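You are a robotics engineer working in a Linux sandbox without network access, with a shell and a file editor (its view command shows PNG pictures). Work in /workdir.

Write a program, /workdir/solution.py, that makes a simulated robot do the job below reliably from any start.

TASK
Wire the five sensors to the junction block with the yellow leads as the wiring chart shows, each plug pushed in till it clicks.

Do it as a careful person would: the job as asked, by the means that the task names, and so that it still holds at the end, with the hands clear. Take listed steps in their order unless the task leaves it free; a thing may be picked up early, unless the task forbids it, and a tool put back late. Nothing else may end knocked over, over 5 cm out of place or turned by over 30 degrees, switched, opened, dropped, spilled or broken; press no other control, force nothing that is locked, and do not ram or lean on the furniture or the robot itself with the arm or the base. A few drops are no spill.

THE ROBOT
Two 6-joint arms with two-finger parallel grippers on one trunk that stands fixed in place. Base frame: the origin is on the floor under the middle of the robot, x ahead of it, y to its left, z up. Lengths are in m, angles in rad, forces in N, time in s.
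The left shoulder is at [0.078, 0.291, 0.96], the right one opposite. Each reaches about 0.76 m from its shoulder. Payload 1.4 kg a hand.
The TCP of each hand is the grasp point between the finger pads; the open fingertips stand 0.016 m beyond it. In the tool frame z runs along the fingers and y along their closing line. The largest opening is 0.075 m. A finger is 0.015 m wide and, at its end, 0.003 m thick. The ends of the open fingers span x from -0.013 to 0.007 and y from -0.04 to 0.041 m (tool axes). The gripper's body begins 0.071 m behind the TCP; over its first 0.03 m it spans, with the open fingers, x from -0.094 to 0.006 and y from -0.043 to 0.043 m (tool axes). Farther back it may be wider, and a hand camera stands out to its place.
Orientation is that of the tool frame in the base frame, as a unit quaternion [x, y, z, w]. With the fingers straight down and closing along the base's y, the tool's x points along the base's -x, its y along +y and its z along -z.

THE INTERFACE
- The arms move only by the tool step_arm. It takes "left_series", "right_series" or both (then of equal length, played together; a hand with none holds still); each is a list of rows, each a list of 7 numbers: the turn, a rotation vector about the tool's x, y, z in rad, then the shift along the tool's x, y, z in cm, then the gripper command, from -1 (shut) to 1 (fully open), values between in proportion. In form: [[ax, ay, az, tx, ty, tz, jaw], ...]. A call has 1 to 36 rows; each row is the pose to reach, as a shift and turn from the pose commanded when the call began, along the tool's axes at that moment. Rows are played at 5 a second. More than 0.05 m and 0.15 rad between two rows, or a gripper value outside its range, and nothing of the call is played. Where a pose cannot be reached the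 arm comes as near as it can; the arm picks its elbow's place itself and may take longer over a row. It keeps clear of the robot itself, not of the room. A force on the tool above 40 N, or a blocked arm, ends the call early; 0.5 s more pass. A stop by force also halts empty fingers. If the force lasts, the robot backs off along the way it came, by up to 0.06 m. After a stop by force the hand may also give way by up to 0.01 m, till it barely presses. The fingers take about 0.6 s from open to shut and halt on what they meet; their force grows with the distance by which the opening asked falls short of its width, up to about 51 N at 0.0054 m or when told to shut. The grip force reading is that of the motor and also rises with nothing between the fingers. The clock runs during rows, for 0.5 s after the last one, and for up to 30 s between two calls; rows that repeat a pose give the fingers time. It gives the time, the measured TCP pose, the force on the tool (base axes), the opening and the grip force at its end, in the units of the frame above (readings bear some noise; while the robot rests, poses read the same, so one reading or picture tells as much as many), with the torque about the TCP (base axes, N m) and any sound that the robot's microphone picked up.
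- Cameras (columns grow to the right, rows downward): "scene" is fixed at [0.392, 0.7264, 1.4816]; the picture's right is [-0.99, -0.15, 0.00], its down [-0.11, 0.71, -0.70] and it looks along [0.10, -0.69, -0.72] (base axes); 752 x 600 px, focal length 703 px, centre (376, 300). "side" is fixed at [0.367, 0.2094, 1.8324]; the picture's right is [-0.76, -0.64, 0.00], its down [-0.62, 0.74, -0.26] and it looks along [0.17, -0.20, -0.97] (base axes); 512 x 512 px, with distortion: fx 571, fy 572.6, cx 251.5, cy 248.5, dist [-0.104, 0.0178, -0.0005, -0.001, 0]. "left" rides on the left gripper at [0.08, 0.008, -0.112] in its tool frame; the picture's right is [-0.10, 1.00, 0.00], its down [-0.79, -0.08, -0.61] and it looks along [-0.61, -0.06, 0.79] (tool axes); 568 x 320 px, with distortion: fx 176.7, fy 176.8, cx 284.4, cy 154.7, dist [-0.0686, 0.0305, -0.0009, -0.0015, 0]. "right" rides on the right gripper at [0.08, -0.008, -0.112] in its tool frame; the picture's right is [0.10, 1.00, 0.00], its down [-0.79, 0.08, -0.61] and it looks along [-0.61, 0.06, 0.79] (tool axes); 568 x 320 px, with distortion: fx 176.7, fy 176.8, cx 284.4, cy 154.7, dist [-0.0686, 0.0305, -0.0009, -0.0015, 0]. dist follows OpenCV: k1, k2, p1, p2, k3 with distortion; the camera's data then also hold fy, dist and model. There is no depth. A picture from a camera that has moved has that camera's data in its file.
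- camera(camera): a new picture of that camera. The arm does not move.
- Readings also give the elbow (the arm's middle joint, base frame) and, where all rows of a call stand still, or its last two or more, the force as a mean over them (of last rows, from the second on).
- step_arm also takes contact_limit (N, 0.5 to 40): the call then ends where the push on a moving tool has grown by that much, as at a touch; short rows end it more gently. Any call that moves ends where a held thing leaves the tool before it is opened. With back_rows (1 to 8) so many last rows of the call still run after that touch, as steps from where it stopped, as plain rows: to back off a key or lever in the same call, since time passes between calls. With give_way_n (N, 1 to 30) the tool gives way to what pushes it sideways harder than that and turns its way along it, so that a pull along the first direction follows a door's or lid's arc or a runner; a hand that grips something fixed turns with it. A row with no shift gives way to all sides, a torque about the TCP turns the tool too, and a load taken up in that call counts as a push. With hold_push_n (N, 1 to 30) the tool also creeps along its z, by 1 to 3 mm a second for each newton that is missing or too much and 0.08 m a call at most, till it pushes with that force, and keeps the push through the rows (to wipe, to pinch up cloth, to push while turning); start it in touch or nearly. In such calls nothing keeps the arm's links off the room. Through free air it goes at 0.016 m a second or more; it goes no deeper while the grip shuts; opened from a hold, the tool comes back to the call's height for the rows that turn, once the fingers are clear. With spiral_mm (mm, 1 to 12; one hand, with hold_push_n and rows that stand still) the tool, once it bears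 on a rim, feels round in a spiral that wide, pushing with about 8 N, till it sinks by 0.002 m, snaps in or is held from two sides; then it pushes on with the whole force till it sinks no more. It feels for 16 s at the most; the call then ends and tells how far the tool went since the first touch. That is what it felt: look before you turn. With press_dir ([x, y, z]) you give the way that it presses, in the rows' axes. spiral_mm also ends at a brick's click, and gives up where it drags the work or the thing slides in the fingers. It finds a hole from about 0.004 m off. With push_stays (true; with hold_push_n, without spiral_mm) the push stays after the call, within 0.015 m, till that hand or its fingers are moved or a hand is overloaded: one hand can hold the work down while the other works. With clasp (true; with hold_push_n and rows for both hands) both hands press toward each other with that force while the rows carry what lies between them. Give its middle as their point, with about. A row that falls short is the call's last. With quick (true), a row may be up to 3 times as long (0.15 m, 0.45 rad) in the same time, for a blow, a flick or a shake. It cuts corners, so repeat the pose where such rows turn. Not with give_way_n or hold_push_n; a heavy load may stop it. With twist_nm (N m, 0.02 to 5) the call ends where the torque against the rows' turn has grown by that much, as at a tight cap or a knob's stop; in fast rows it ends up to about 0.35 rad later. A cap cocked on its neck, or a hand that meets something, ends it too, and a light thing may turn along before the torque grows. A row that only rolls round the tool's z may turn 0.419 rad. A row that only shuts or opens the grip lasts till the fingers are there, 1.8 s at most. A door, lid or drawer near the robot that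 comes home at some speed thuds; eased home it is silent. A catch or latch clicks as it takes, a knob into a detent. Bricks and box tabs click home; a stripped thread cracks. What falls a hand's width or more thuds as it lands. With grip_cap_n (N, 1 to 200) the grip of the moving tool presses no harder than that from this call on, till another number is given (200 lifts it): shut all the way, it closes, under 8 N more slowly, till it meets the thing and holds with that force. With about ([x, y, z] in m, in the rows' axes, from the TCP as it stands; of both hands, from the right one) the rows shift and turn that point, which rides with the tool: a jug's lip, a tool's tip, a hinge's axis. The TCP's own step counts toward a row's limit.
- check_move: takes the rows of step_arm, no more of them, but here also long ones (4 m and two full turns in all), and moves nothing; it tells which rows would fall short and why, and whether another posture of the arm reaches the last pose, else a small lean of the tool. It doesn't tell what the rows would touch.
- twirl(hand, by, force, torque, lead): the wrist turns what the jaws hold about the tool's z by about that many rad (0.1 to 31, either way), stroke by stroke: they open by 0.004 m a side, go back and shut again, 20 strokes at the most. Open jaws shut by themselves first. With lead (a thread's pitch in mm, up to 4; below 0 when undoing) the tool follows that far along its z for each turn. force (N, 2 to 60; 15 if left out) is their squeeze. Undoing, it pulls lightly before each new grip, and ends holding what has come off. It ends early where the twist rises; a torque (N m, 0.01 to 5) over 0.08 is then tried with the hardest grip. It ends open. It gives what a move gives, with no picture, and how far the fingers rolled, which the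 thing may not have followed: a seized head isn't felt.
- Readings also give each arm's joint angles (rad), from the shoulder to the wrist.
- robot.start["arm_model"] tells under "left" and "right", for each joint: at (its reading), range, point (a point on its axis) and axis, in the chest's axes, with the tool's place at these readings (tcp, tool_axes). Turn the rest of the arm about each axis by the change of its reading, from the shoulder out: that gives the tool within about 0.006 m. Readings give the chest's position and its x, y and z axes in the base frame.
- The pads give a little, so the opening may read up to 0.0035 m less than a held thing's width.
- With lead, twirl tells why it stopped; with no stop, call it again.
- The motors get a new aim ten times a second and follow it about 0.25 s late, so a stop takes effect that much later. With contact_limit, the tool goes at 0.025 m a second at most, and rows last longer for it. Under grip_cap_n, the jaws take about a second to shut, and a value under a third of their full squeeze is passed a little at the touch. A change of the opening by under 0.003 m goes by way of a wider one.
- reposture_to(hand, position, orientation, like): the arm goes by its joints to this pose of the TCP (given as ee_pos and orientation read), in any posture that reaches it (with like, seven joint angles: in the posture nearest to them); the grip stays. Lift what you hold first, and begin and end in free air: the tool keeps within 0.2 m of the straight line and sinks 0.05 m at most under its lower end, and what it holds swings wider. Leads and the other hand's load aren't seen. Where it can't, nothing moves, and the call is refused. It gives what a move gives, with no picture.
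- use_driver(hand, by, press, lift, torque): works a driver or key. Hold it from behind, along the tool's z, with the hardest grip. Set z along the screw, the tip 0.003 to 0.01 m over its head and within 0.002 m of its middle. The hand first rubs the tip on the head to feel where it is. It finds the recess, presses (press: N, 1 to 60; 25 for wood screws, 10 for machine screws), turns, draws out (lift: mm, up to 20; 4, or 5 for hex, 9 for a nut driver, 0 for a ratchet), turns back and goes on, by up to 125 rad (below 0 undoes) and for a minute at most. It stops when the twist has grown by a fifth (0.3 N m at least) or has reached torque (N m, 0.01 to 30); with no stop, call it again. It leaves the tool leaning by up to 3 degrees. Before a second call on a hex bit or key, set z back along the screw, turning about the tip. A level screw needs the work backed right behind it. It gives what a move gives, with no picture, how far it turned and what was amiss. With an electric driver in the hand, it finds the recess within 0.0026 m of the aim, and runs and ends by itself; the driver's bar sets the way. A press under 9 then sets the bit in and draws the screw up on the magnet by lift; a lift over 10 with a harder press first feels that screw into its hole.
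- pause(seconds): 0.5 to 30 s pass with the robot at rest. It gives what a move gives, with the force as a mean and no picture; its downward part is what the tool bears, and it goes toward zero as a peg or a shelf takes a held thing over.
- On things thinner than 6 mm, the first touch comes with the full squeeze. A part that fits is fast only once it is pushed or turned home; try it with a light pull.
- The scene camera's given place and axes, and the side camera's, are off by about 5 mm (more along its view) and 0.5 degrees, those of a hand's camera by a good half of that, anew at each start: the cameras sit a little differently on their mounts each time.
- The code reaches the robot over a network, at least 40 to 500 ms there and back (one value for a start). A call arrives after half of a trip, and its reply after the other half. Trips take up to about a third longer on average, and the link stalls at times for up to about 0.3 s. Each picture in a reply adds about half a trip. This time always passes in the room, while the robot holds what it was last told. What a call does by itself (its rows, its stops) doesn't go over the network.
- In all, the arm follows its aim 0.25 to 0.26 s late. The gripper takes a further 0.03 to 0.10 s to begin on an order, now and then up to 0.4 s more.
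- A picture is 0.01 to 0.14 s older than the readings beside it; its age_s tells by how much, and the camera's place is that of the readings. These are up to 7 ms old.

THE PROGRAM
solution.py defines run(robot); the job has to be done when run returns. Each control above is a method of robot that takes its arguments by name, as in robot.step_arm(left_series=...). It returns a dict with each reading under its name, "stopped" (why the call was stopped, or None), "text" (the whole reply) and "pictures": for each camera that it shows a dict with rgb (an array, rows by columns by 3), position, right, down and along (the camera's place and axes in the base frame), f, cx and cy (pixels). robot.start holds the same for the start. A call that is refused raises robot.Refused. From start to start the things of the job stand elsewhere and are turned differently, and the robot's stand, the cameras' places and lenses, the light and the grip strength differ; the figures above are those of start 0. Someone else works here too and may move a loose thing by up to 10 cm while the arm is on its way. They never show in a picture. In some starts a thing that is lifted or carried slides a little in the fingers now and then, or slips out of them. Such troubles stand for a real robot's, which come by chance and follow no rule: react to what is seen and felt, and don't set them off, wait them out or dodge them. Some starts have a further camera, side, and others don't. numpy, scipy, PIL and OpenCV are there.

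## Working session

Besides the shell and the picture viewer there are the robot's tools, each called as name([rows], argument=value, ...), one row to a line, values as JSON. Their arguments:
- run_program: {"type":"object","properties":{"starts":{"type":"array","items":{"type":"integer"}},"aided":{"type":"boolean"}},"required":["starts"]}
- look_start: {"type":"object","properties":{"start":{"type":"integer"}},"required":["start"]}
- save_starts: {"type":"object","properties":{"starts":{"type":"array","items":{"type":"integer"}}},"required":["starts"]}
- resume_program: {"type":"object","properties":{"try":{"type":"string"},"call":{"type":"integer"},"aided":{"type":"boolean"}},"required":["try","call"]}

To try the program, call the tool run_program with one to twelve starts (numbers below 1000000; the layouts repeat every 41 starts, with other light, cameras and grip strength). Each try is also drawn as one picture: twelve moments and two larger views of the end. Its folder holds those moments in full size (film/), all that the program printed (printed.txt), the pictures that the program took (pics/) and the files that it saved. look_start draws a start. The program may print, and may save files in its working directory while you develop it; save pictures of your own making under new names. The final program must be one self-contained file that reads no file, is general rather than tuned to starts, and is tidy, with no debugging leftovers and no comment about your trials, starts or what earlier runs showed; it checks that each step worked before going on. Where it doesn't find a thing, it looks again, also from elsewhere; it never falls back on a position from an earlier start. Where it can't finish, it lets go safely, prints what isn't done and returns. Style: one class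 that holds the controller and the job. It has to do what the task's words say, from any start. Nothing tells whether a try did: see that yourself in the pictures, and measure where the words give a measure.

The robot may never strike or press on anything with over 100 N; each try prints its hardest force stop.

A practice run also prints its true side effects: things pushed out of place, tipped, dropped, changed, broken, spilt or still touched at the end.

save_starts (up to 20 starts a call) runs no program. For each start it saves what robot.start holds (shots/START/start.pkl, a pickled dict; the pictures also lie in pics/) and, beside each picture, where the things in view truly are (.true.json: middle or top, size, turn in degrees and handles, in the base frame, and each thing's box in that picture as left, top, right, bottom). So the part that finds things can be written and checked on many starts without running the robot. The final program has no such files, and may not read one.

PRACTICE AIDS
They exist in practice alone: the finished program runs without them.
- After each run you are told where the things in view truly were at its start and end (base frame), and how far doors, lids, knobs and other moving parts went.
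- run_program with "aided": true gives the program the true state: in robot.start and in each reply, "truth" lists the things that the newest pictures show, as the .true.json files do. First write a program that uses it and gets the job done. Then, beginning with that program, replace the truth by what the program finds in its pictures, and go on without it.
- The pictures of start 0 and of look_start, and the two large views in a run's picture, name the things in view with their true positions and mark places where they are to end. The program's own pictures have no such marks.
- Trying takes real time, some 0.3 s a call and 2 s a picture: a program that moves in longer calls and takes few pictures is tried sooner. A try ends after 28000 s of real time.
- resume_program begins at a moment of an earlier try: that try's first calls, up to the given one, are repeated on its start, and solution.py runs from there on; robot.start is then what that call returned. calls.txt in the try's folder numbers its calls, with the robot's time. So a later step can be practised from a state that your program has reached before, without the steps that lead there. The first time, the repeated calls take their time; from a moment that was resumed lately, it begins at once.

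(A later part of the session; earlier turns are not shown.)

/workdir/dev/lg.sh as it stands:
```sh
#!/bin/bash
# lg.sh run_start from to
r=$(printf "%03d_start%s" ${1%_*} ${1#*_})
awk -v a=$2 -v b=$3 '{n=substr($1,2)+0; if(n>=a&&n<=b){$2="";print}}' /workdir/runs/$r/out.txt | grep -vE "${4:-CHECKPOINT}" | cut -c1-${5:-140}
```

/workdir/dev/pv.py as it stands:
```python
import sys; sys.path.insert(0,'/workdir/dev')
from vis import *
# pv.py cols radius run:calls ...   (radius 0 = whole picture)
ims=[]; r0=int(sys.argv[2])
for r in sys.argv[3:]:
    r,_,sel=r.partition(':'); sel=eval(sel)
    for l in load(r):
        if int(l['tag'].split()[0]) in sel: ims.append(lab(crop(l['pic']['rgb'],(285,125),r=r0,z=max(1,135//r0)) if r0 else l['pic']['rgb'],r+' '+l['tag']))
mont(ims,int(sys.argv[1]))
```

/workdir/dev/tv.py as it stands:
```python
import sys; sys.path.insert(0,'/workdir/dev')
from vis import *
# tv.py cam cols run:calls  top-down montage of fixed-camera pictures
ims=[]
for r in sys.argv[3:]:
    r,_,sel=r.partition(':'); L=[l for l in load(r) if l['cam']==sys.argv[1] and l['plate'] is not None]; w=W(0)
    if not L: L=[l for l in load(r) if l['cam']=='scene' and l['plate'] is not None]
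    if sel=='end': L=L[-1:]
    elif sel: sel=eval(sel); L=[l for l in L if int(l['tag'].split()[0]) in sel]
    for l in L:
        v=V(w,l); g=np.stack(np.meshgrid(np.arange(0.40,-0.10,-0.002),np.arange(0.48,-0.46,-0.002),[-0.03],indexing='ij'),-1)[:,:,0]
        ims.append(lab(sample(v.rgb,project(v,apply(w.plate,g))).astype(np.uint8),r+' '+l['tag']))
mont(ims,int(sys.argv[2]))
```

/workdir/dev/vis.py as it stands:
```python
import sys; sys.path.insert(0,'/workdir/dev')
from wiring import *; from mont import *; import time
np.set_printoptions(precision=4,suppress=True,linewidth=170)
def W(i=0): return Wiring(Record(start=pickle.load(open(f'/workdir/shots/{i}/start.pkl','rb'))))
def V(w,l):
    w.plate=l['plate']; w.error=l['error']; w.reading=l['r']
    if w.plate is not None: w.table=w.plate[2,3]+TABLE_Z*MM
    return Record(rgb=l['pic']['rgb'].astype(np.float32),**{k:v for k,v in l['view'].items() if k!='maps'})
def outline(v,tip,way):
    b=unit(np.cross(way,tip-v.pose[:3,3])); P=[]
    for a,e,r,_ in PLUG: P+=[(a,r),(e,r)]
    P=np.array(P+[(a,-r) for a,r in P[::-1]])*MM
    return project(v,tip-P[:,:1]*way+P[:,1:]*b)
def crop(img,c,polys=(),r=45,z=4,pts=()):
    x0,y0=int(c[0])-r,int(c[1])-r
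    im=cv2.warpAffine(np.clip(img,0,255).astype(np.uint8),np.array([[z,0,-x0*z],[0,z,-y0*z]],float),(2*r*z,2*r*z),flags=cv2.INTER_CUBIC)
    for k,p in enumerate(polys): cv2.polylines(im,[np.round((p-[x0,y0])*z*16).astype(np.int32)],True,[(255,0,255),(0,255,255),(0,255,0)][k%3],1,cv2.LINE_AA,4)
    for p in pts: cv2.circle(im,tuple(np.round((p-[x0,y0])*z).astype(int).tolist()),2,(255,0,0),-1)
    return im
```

View /workdir/tmp/m.png

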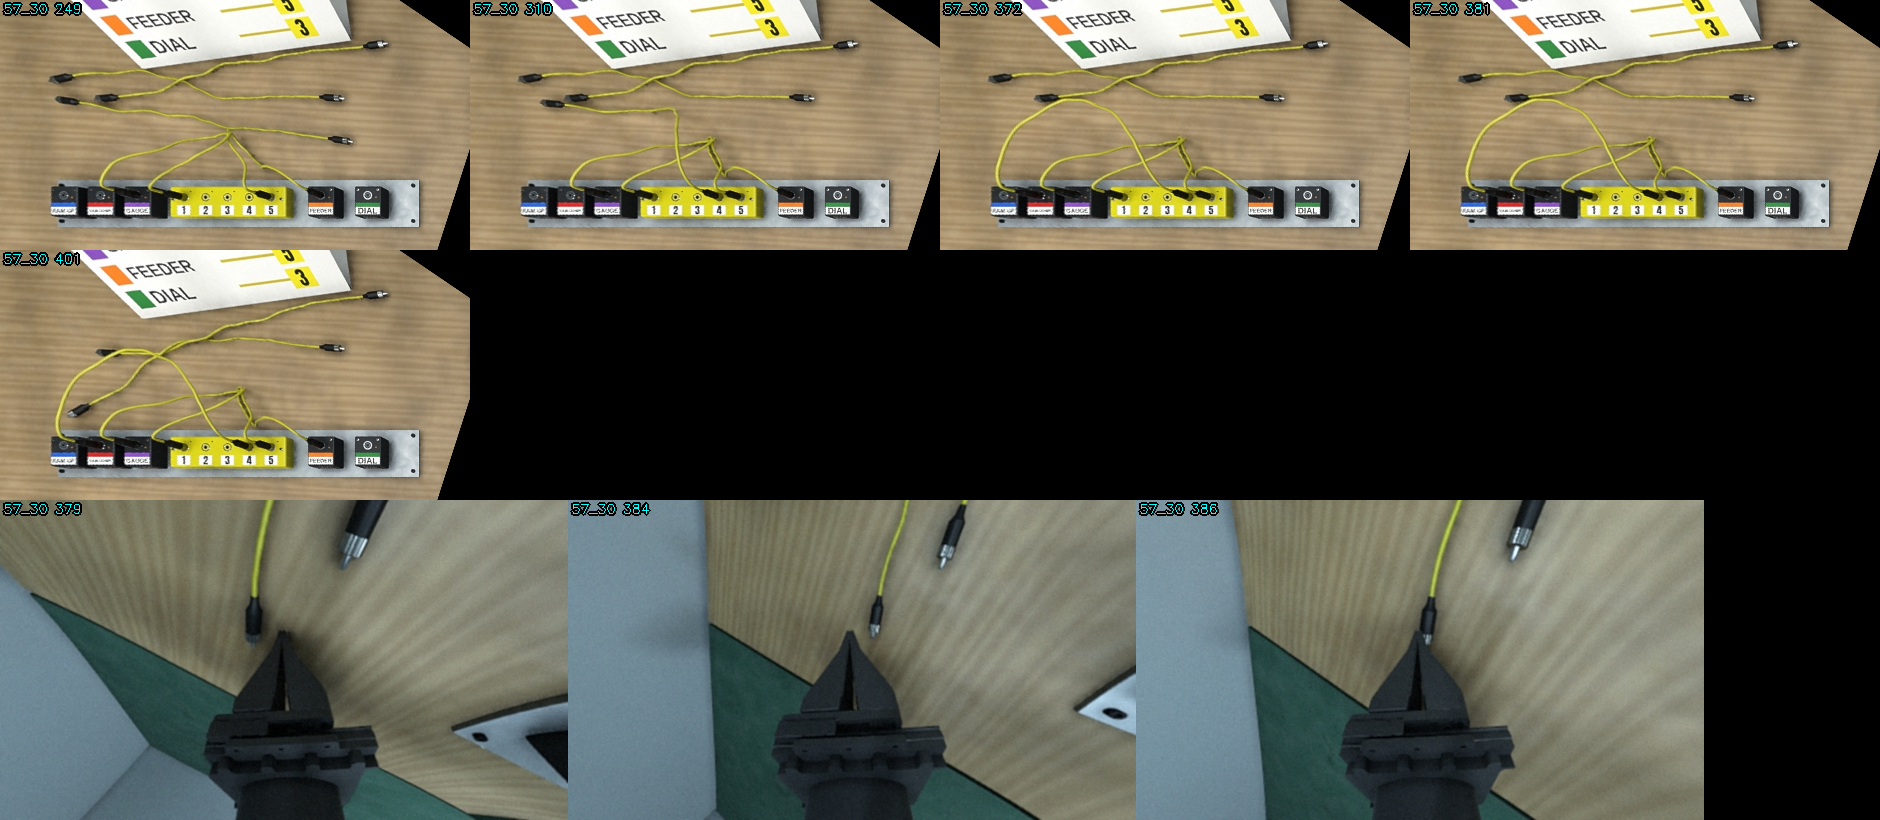

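```bash
cd /workdir && python dev/sm.py 57 28 | cut -c1-60; python dev/tv.py scene 4 '57_28:range(27,1600)'; python -c "
from PIL import Image
a=Image.open('/workdir/tmp/m.png'); print(a.size)"
```

```text
== 057_start28
30 P4l 56,291 o12.2 v-1.6 p OK
84 P8r 163,-256 o12.7 v-1.6 p OK
141 REHANGl 314,-359 o12.3 c
210 P0l 76,-15
217 P2l 96,268 o12.3 v-10. p OK
264 P9r 75,-17 high o12.9 c c
314 P9r 170,-211 o12.3 v-3.6 p p HALFIN
409 S- 63,-315 o13.0 c
444 P9r 172,-380 o12.2 v-4.8 p OK
498 P0r 123,-350 o12.2 c v-1.6 p OK R
562 P7l 112,164 o12.2 c v-3.3 p OK
635 P3r 93,-242 high LEFT o7.2 c
668 P3r 93,-240 o12.3 c v-1.6 p R p p OK
769 P6l 157,277 o12.2 c SHED1 TRAPPED
842 S- 181,281 o12.3
870 REPLUGl 172,342 {heard: pop} c p OK
963 P6l 132,326 o12.2 c v-5.5 p LEFT HALFIN
1056 REPLUGl 135,250 {heard: pop} c p OK
1150 REPLUGl 267,251 {heard: pop} c
1220 P3l 117,260 o13.0
1250 P3l 194,296
1269 S- 196,296 o12.2
1300 P3l 135,343 o12.2 v-1.2 p p p p p OK
1424 S- 137,234 o12.9 c
1464 P6l 171,141 o12.2 c v-3.8 p OK
1527 P1l 208,17 o12.9 v-7.3 p R c p R c p R c p R R R R c p 

(1880, 2500)
```

View /workdir/tmp/m.png

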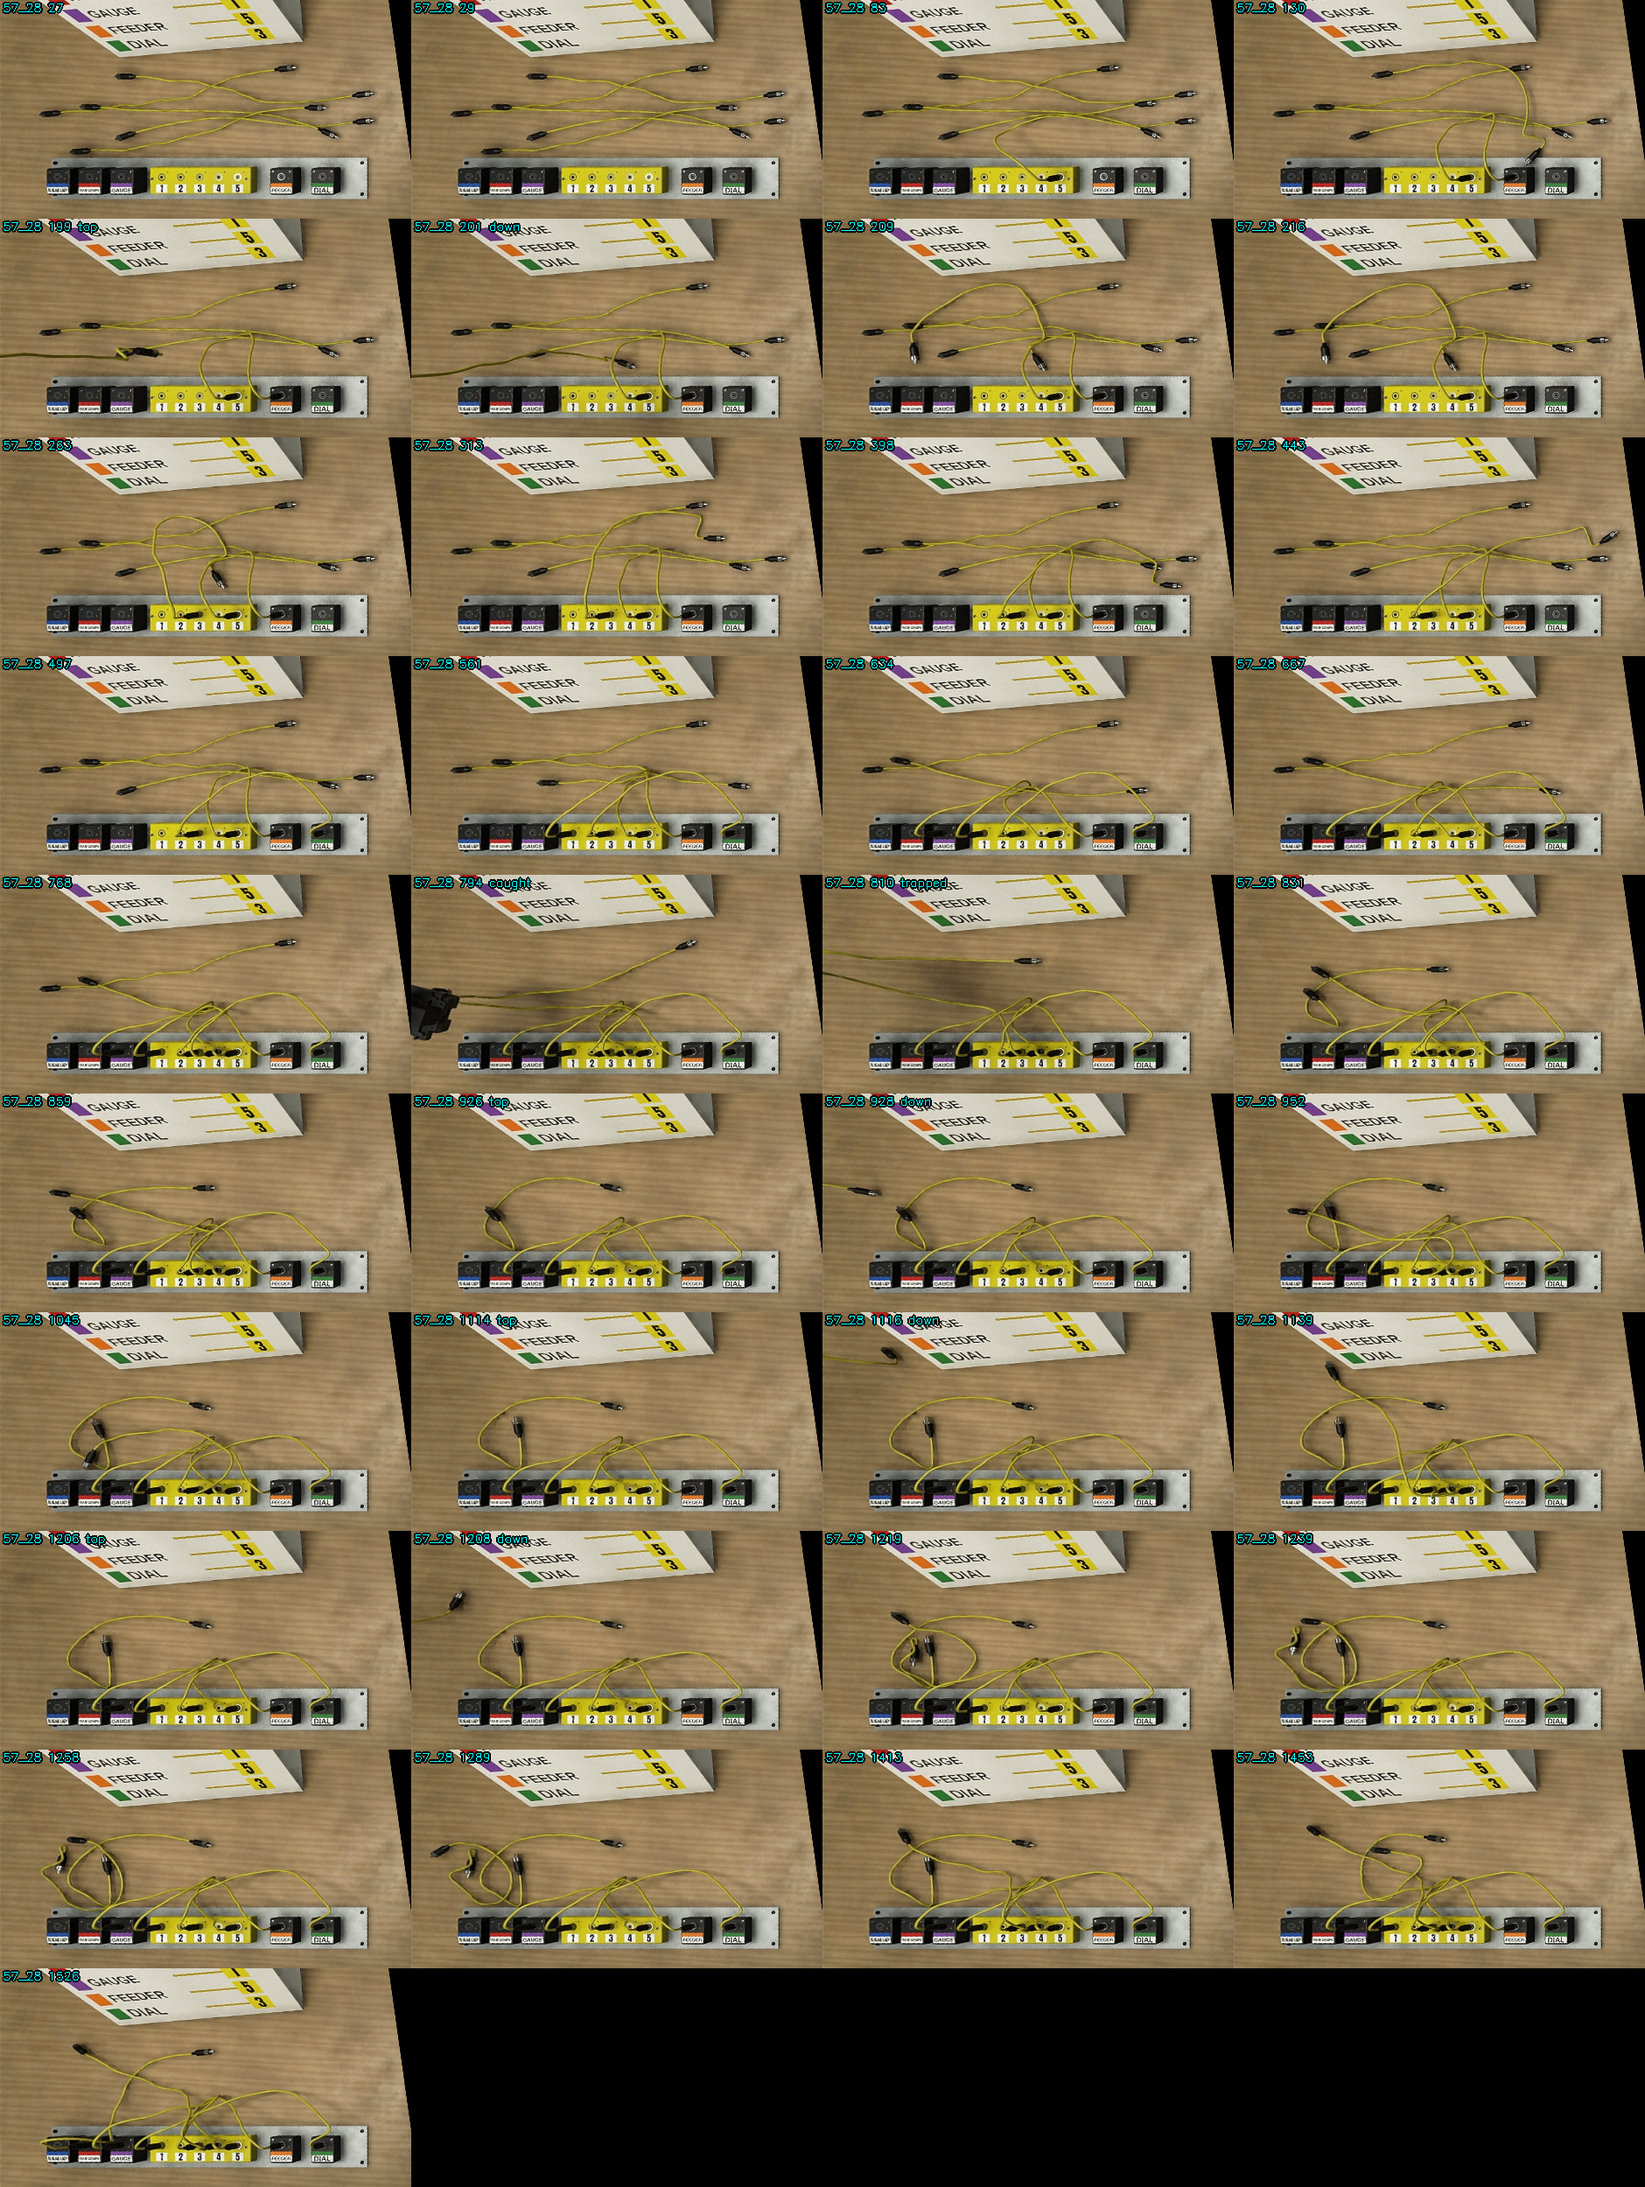

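```bash
cd /workdir && X="CHECK|pick fit|landed|gentle|File|over est|look|lifted|CLEAR|touch est|flat est"; dev/lg.sh 57_28 264 400 "$X" 120; dev/lg.sh 57_28 769 1470 "$X|press|est |pivot|shut|heard" 135;  dev/lg.sh 57_28 1527 1610 "$X" 220
```

```text
[264  survey 2 sure margin 25 2s
[264  PLUG 9 [ 0.0748 -0.0173 -0.0255] [-0.7796 -0.6263 0. ] ('right', (-0.25), 0.12, (-0.26))
[272  high [-0.2 0.4 8.6] [ 0. -0.1 0.1]
[276  pushed [-2.3 -2.7 0.1] [-0.7 1. 0. ]
[278  shut 0.0129 56.7 [-2.7 -2.8 -1.1] [-0.7 1. 0. ]
[280  seen est [25.3 0.2 14.5] 84 0.2 tilt 90
[280  pivot plan (4, 0, 0.28)
[280  ASIDE [ 0.17 -0.2138 -0.0156] 0.0129
[314  survey 2 sure margin 28 2s
[314  PLUG 9 [ 0.1703 -0.211 -0.0255] [ 0.0022 -1. 0. ] ('right', (0.0), 0.35, (0.0))
[327  shut 0.0123 51.6 [-0.4 0.3 -2.3] [-0.3 0.2 0. ]
[329  seen est [28.6 -1.6 21.8] 69 0.32 tilt 89
[329  pivot plan (9, 0, 0.28)
[346  pivot 8.4 [17.3 14.3 9.3 6.7 5.9 4.4 2.9 2.6 2. 1.2 -3.5 -3.6] 4.2
[351  walled est [ 7.1 -1.1 37.9] 20 0.14 tilt 5
[355  again est [12.8 -0.8 37.1] 31 0.2 tilt 11
[365  press 4 [0.3 0.3 1.4] [-0.3 -0.1 6.8]
[366  press 9 [-0.6 1.4 1.3] [-1.3 -1. 10.2]
[367  press 15 [-1.7 2. 0.6] [-1.1 -1.5 15.2]
[368  failed est [12.8 -0.8 37.1] 31 0.2 tilt 0
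[369  press 1 [0.8 0.2 1.5] [1.1 0.5 2.5]
[374  again est [13.5 -0.5 36.7] 33 0.22 tilt 2
[380  press 4 [-0.3 3.4 1.5] [-0.6 -1.9 4.2]
[381  press 9 [-1. 3.9 1. ] [-0.9 -0.9 7.9]
[382  press 15 [-1.7 4.5 0.7] [-0.2 -0.8 14. ]
[383  failed est [12.8 -0.8 37.1] 31 0.2 tilt 0
[384  press 1 [0.3 3.7 1.9] [-1.1 -0.3 4.4]
[384  HALFIN
[392  around [-1.9 0.3 -1.4] [-0.2 0.3 0.2] [0.7 0. 0.8]
[393  gripped 0.0 [-1.4 1.1 -1.7] [-0. 0.2 0.2] [ 0.73 -0.59 1.02]
[393  ASIDE [ 0.17 -0.2514 -0.0156] 0.0
[769  survey 2 sure margin 24 1s
[769  PLUG 6 [ 0.1569 0.2769 -0.0255] [0.3164 0.9486 0. ] ('left', (0.0), 0.35, (0.0))
[793  SHED 1.2 [0.1251 0.1957 0.1851] [ 4.7 -0.3 8.9] [0.14, -0.06, -0.22]
[809  TRAPPED
[826  ASIDE [ 0.11 0.3714 -0.0156] 0.0221
[832  survey 2 UNSURE 130,301:m0.45l7 single margin 2 1s
[842  survey 6 UNSURE margin 1 2s
[842  SHIFT [ 0.1807 0.2814 -0.0255] left (yaw=(3.141592653589793), tilt=0, lean=(0.0), back=0.017, radius=0.0065, toe=-0.0, cost=(1.83
[860  survey 2 UNSURE margin 1 1s
[870  survey 6 UNSURE margin 1 3s
[870  REPLUG [ 0.1716 0.3422 -0.0255] 'left' 3
[875  around [ 1.4 0.2 -0.6] [ 0.3 0.1 -0.2] [-0.3 -0.8 2.5]
[876  gripped 0.0129 [ 1.3 0.4 -0.6] [ 0.5 -0. -0.2] [-0.36 -0.56 3.63]
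[880  hoist [ 0.11 0.38 -0.0255]
[953  survey 2 UNSURE margin 0 1s
[963  survey 6 UNSURE margin 0 2s
[963  PLUG 6 [ 0.1322 0.3263 -0.0255] [0.1486 0.9889 0. ] ('left', (0.0), 0.35, (0.0))
[1024  >> step_arm stopped in row 3 (left hand): the held thing left the tool; the commanded pose is now the measured one
[1028  HALFIN
[1039  around [-0.4 -0.4 -1.2] [ 0.1 0.3 -0.3] [ 0.6 -1.3 2.1]
[1040  gripped 0.0 [-1.3 -0.1 -2.5] [ 0.1 0.3 -0.3] [ 0.78 -0.62 1.17]
[1040  ASIDE [ 0.17 0.3314 -0.0156] 0.0
[1046  survey 2 UNSURE margin 0 1s
[1056  survey 6 UNSURE margin 0 2s
[1056  REPLUG [ 0.1354 0.2498 -0.0255] 'left' 3
[1064  around [ 1.5 -1.1 0.7] [-0.3 -0.2 0.1] [-0.7 -0.6 2.9]
[1065  gripped 0.0127 [ 1.6 -0.3 0.6] [-0.1 -0.2 0.1] [-0.28 -0.15 7.44]
[1068  hoist [ 0.17 0.34 -0.0255]
[1140  survey 2 UNSURE margin 0 1s
[1150  survey 6 UNSURE margin 0 2s
[1150  REPLUG [ 0.2671 0.2506 -0.0255] 'left' 3
[1155  around [ 0.9 -0.1 1.8] [0. 0.2 0.2] [-0.4 -1.4 1.9]
[1156  gripped 0.0126 [ 0.7 -0. 1.6] [ 0.1 0.1 -0. ] [-0.01 -0.98 3.63]
[1160  hoist [ 0.17 0.34 -0.0255]
[1212  ASIDE [ 0.1183 0.2622 -0.0156] 0.0124
[1220  survey 2 sure 117,260:m0.41l9 2s
[1220  PLUG 3 [ 0.1171 0.26 -0.0255] [-0.9083 0.4183 0. ] ('left', (0.0), 0.35, (0.0))
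[1232  ASIDE [ 0.1483 0.3378 -0.0156] 0.013
[1240  survey 2 UNSURE 142,332:m0.36l9 1s
[1250  survey 6 UNSURE 140,337:m0.39l9 4s
[1250  PLUG 3 [ 0.1937 0.2962 -0.0255] [0.1576 0.9875 0. ] ('left', (0.0), 0.35, (0.0))
[1269  survey 6 UNSURE 143,338:m0.40l13 4s
[1269  SHIFT [ 0.1956 0.2962 -0.0255] left (yaw=(0.0), tilt=0, lean=(0.0), back=0.036, radius=0.0065, toe=-0.0, cost=(0.0)) [ 0.17 0.42
[1290  survey 2 UNSURE 130,336:m0.38l7 2s
[1300  survey 6 sure 135,343:m0.44l8 3s
[1300  PLUG 3 [ 0.1347 0.3433 -0.0255] [-0.997 0.0769 0. ] ('left', (0.0), 0.35, (0.0))
[1414  survey 2 UNSURE margin 0 2s
[1424  survey 6 UNSURE margin 0 3s
[1424  SHIFT [ 0.1368 0.2339 -0.0255] left (yaw=(3.141592653589793), tilt=0, lean=(0.0), back=0.017, radius=0.0065, toe=-0.0, cost=(1.8
[1454  survey 2 UNSURE margin 4 2s
[1464  survey 6 UNSURE margin 0 2s
[1464  PLUG 6 [ 0.1707 0.1414 -0.0255] [0.1255 0.9921 0. ] ('left', (0.0), 0.35, (0.0))
[1527  survey 2 sure 1s
[1527  PLUG 1 [ 0.2085 0.017 -0.0255] [ 0.135 -0.9908 0. ] ('left', (-0.25), 0.35, (0.0))
[1538  shut 0.0129 56.6 [ 3.5 -0.3 -4. ] [-0.4 -0.7 0.1]
[1540  seen est [29.5 0.9 21.8] 69 0.26 tilt 89
[1540  pivot plan (1, 0, 0.18)
[1548  pivot 2.0 [21.8 10.9 -7.3] 6.7
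[1553  walled est [-3.3 -0.6 50.8] 4 0.15 tilt 4
[1557  again est [ 1.4 -0.4 47.3] 12 0.18 tilt 7
[1565  press 4 [-1.5 1.5 -5.9] [-0.5 0.9 1.9]
[1566  press 9 [ -9.2 8.5 -13.7] [ 1. -0.4 1.6]
[1567  press 15 [-20.8 18.8 -27.1] [ 2.1 -1.2 3.3]
[1568  press 16 [-22.9 19.6 -28.4] [-2.6 1.5 13.7]
[1569  >> step_arm left hand out of reach, approached as far as the arm can: row 5 (row 5: the arm would meet the robot's body; short by 0.005 m and 0.017 rad)
[1570  press 16 [-17.9 16.7 -26.1] [ 2.2 -1.2 2.4]
[1571  press 17 [-19.3 17.8 -28.5] [-0.2 2.1 13.8]
[1572  press 17 [-18.8 14. -28.1] [ 0.9 -3. 15.5]
[1573  press 20 [-20.5 15.6 -28.9] [ 0.4 1.3 18.9]
[1574  failed est [ 1.4 -0.4 47.3] 12 0.18 tilt 1
[1575  press 1 [-17.4 15. -26.7] [ 2.4 -2. 0.9]
[1591  again est [-0.1 -0.6 47.1] 10 0.2 tilt 2
[1595  press 4 [-6.2 2.8 -9.6] [-1.2 1.6 0.2]
[1596  press 9 [-17.2 10.8 -21.3] [ 0.4 -0.9 1.8]
[1597  press 15 [-22.7 16.7 -27.8] [ 2.2 -2.5 8.7]
[1598  press 16 [-24.8 17.1 -28.2] [-2.5 0.4 16.7]
[1599  >> step_arm left hand out of reach, approached as far as the arm can: row 5 (row 5: the arm would meet the robot's body; short by 0.009 m and 0.035 rad)
[1600  press 16 [-20.8 14.5 -26.6] [-0.1 0.9 1.7]
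[1601  press 17 [-23.6 17.2 -28.7] [-0.2 1.9 15.6]
[1602  press 17 [-22.4 13.5 -28. ] [ 1.6 -2.1 16. ]
[1603  press 20 [-24.2 15. -29.1] [ 0. 1.2 18.2]
[1604  failed est [ 1.4 -0.4 47.3] 12 0.18 tilt 1
[1605  press 1 [-21.9 14.2 -27.1] [1.4 0.1 3.6]
```

```bash
cd /workdir && dev/lg.sh 57_28 985 1028 "CHECK|pick fit|landed|gentle|File|over est|look|lifted|CLEAR|touch est|flat est" 100; python dev/pv.py 6 135 '57_28:[280,329,348,351,355,364,368,383,781,782,783]+list(range(1000,1028))+[1210,1211,1212,1540,1550,1553,1557,1564,1574]'
```

```text
[1003  pivot 5.6 [20.7 14.5 9.4 6.2 5.9 5.6 4.6 3.3 -5.5] 5.3
[1008  walled est [ 5.9 0.4 46. ] 15 0.15 tilt 1
[1012  again est [11. 0. 42.8] 25 0.23 tilt 10
[1022  press 4 [ 1.7 -0.6 2.1] [-2.2 1.2 3.6]
[1023  press 9 [ 0.9 -1. 1.4] [-1.7 1.5 6.7]
[1024  >> step_arm stopped in row 3 (left hand): the held thing left the tool; the commanded pose is
[1026  press 15 [-29.3 3. -14.3] [-0.6 -0.6 -0.1]
[1027  failed est [11. 0. 42.8] 25 0.23 tilt 6
[1028  press 1 [-33.9 3.6 -16.4] [ 1.2 -0.4 -0.5]
[1028  HALFIN
```

View /workdir/tmp/m.png

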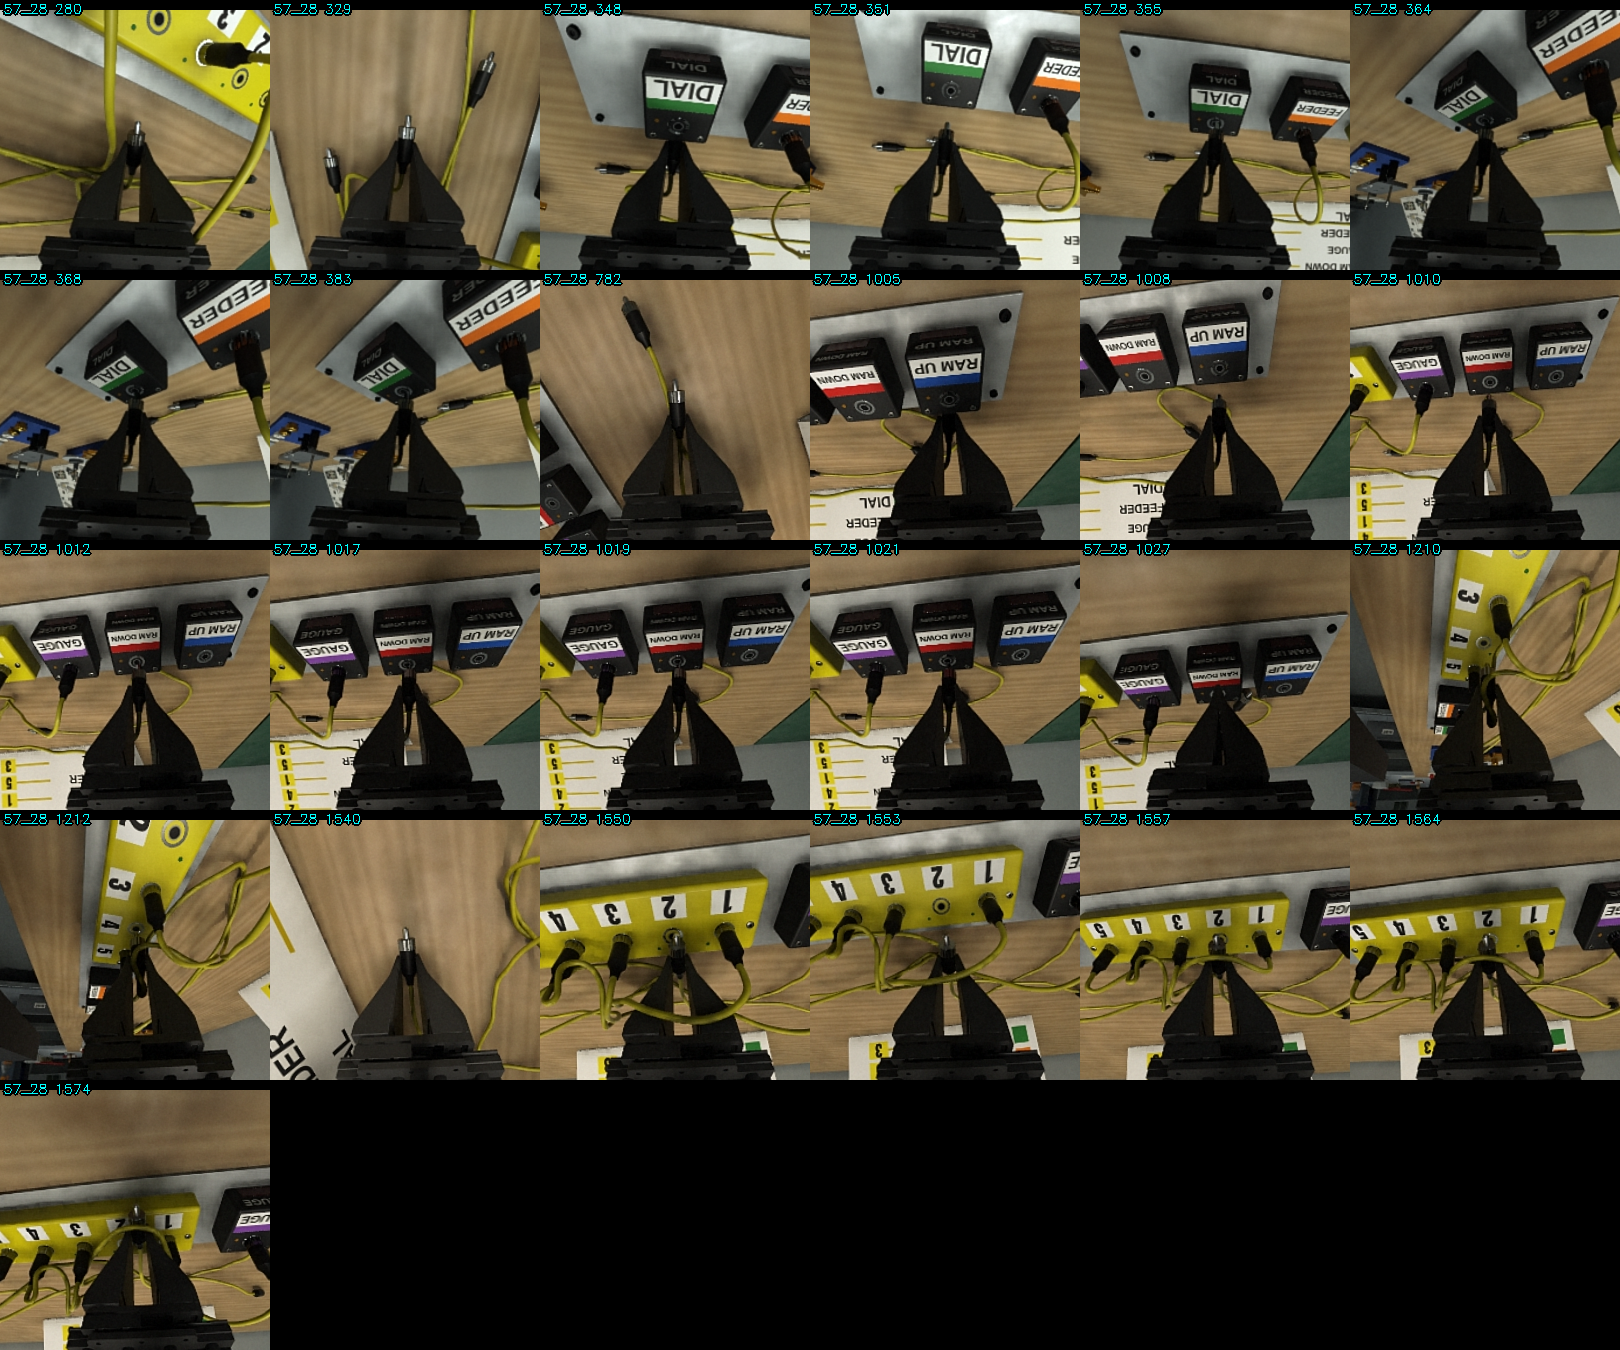

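```bash
cd /workdir && cat src/45_held.py; cat dev/vis.py; for f in runs/057*/out.txt; do echo $f $(grep -c "again est" $f) $(grep "again est" $f | sed 's/.*\] [-0-9]* \([0-9.]*\) tilt.*/\1/' | tr '\n' ' '); done
```

```text
    @staticmethod
    def plug_edges():
        """Points on a plug's edges: along, facing, across, normal ahead and across, three weights.

        The weights count a step from black to lighter, a step of any kind and a step to yellow.
        """
        rows = [(along, radius * np.cos(angle), radius * np.sin(angle), ahead, 0, *weights)
                for along, radius, angles, ahead, weights in (
                    (0.3, 0.5, (-1.6, 1.6), 1, (0, 5, 0)),
                    (10, 6.3, (-1, -0.8, -0.6, 0.6, 0.8, 1), 1, (0, 3, 0)),
                    (19, 5.8, np.linspace(-0.8, 0.8, 7), 1, (10, 0, 0)),
                    (50.8, 1.9, (-0.4, 0, 0.4), -1, (0, 0, 3))) for angle in angles]
        rows += [(along, 0, side * radius, -taper, side, *weights) for side in (1, -1)
                 for along, radius, taper, weights in (
                     *((s, 6.3, 0, (0, 2, 0)) for s in range(11, 19, 2)),
                     *((s, 5.8, 0, (3, 0, 0)) for s in range(20, 28, 2)),
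                     *((41 + s, 5 - 0.55 * s, 0.4, (3, 0, 0)) for s in range(3)),
                     *((45 + s, 3.2 - 0.12 * s, 0.1, (2, 0, 0)) for s in (0, 2, 4)))]
        return np.array(rows).T * np.array([MM] * 5 + [0.005] * 3)[:, None]

    def held_score(self, view, tips, ways):
        """How well the edges of plugs, given in the tool's frame, match a hand's view."""
        along, facing, across, ahead, outward, *weights = self.plug_edges()[:, :, None]
        eye = self.camera_in_hand(view)
        tips, ways = tips[:, None], ways[:, None]
        rays = unit(tips - along * ways - eye[:3, 3])
        sides = unit(np.cross(ways, rays))
        points = tips - along * ways + facing * np.cross(ways, sides) + across * sides
        normals = 1.1 * (ahead * np.cross(rays, sides) + outward * sides)
        rgb = view.rgb / np.percentile(view.rgb[..., 1], 75)
        image = np.dstack([np.tanh(rgb), np.log(rgb + 0.1) @ [1, 1, -1]]).astype(np.float32)
        step = (sample(image, project(view, points + normals, eye))
                - sample(image, project(view, points - normals, eye)))
        steps = step[..., :3].mean(2), np.abs(step[..., :3]).mean(2), step[..., 3]
        return sum(kind @ weight[:, 0] for kind, weight in zip(steps, weights))

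    def surface(self, view, point, normal):
        """A surface of the plate in the frame of a tool that bears on it; None if unseen."""
        found = self.register(view, np.diag([0.003] * 3 + [0.012] * 3) ** 2)
        if not found:
            return None
        frame = self.camera_in_hand(view) @ np.linalg.inv(view.pose @ nudge(found[0]))
        return Record(point=apply(frame, point), normal=frame[:3, :3] @ normal)

    def see_held(self, views, held, wall=None):
        """How the plug lies in the fingers, by views of it.

        Its distance from the camera follows from a wall that it touched, else from the pinch.
        """
        def plugs(offsets):
            ways = turn(offsets[:, 3:] * [0, 1, 0]) @ held.way
            tips = held.pinch + ways * (np.linalg.norm(held.tip - held.pinch) + offsets[:, 2:3])
            if wall:
                clear = np.minimum(*((tips - along * ways - wall.point) @ wall.normal
                                     for along in (PIN, 0.024)))
                tips = tips + np.outer(PLUG_RADIUS - clear, wall.normal)
            return tips + offsets[:, :3] * [1, 1, 0], ways

        def score(offsets):
            misfit = (np.log1p((offsets[:, 1:] / [0.003, 0.003, 0.1]) ** 2).sum(1)
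                      + (offsets[:, 0] / 0.0004) ** 2)
            return (np.mean([self.held_score(view, *plugs(offsets)) for view in views], 0)
                    - 0.01 * misfit)

        offsets, match = self.climb(score, [0.0006, 0.0025, 0.007, 0.4], 4000)
        (tip,), (way,) = plugs(offsets[None])
        return Record(pinch=tip + way * (way @ (held.pinch - tip)), tip=tip, way=way, match=match)
import sys; sys.path.insert(0,'/workdir/dev')
from wiring import *; from mont import *; import time
np.set_printoptions(precision=4,suppress=True,linewidth=170)
def W(i=0): return Wiring(Record(start=pickle.load(open(f'/workdir/shots/{i}/start.pkl','rb'))))
def V(w,l):
    w.plate=l['plate']; w.error=l['error']; w.reading=l['r']
    if w.plate is not None: w.table=w.plate[2,3]+TABLE_Z*MM
    return Record(rgb=l['pic']['rgb'].astype(np.float32),**{k:v for k,v in l['view'].items() if k!='maps'})
def outline(v,tip,way):
    b=unit(np.cross(way,tip-v.pose[:3,3])); P=[]
    for a,e,r,_ in PLUG: P+=[(a,r),(e,r)]
    P=np.array(P+[(a,-r) for a,r in P[::-1]])*MM
    return project(v,tip-P[:,:1]*way+P[:,1:]*b)
def crop(img,c,polys=(),r=45,z=4,pts=()):
    x0,y0=int(c[0])-r,int(c[1])-r
    im=cv2.warpAffine(np.clip(img,0,255).astype(np.uint8),np.array([[z,0,-x0*z],[0,z,-y0*z]],float),(2*r*z,2*r*z),flags=cv2.INTER_CUBIC)
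    for k,p in enumerate(polys): cv2.polylines(im,[np.round((p-[x0,y0])*z*16).astype(np.int32)],True,[(255,0,255),(0,255,255),(0,255,0)][k%3],1,cv2.LINE_AA,4)
    for p in pts: cv2.circle(im,tuple(np.round((p-[x0,y0])*z).astype(int).tolist()),2,(255,0,0),-1)
    return im
runs/057_start26/out.txt 10 0.26 0.29 0.29 0.28 0.25 0.29 0.25 0.25 0.24 0.29
runs/057_start27/out.txt 10 0.26 0.3 0.25 0.28 0.29 0.29 0.26 0.3 0.2 0.3
runs/057_start28/out.txt 28 0.3 0.31 0.22 0.2 0.22 0.33 0.25 0.33 0.26 0.26 0.28 0.23 0.23 0.22 0.12 0.16 0.2 0.23 0.22 0.2 0.34 0.18 0.2 0.18 0.19 0.15 0.22 0.18
runs/057_start29/out.txt 12 0.24 0.28 0.27 0.25 0.27 0.25 0.25 0.24 0.21 0.25 0.22 0.27
runs/057_start30/out.txt 7 0.28 0.25 0.25 0.27 0.24 0.29 0.24
runs/057_start31/out.txt 13 0.24 0.23 0.22 0.21 0.19 0.25 0.2 0.26 0.2 0.2 0.25 0.26 0.23
runs/057_start32/out.txt 10 0.24 0.25 0.26 0.28 0.18 0.24 0.26 0.29 0.26 0.27
runs/057_start33/out.txt 11 0.22 0.24 0.25 0.23 0.22 0.25 0.25 0.25 0.23 0.24 0.26
```

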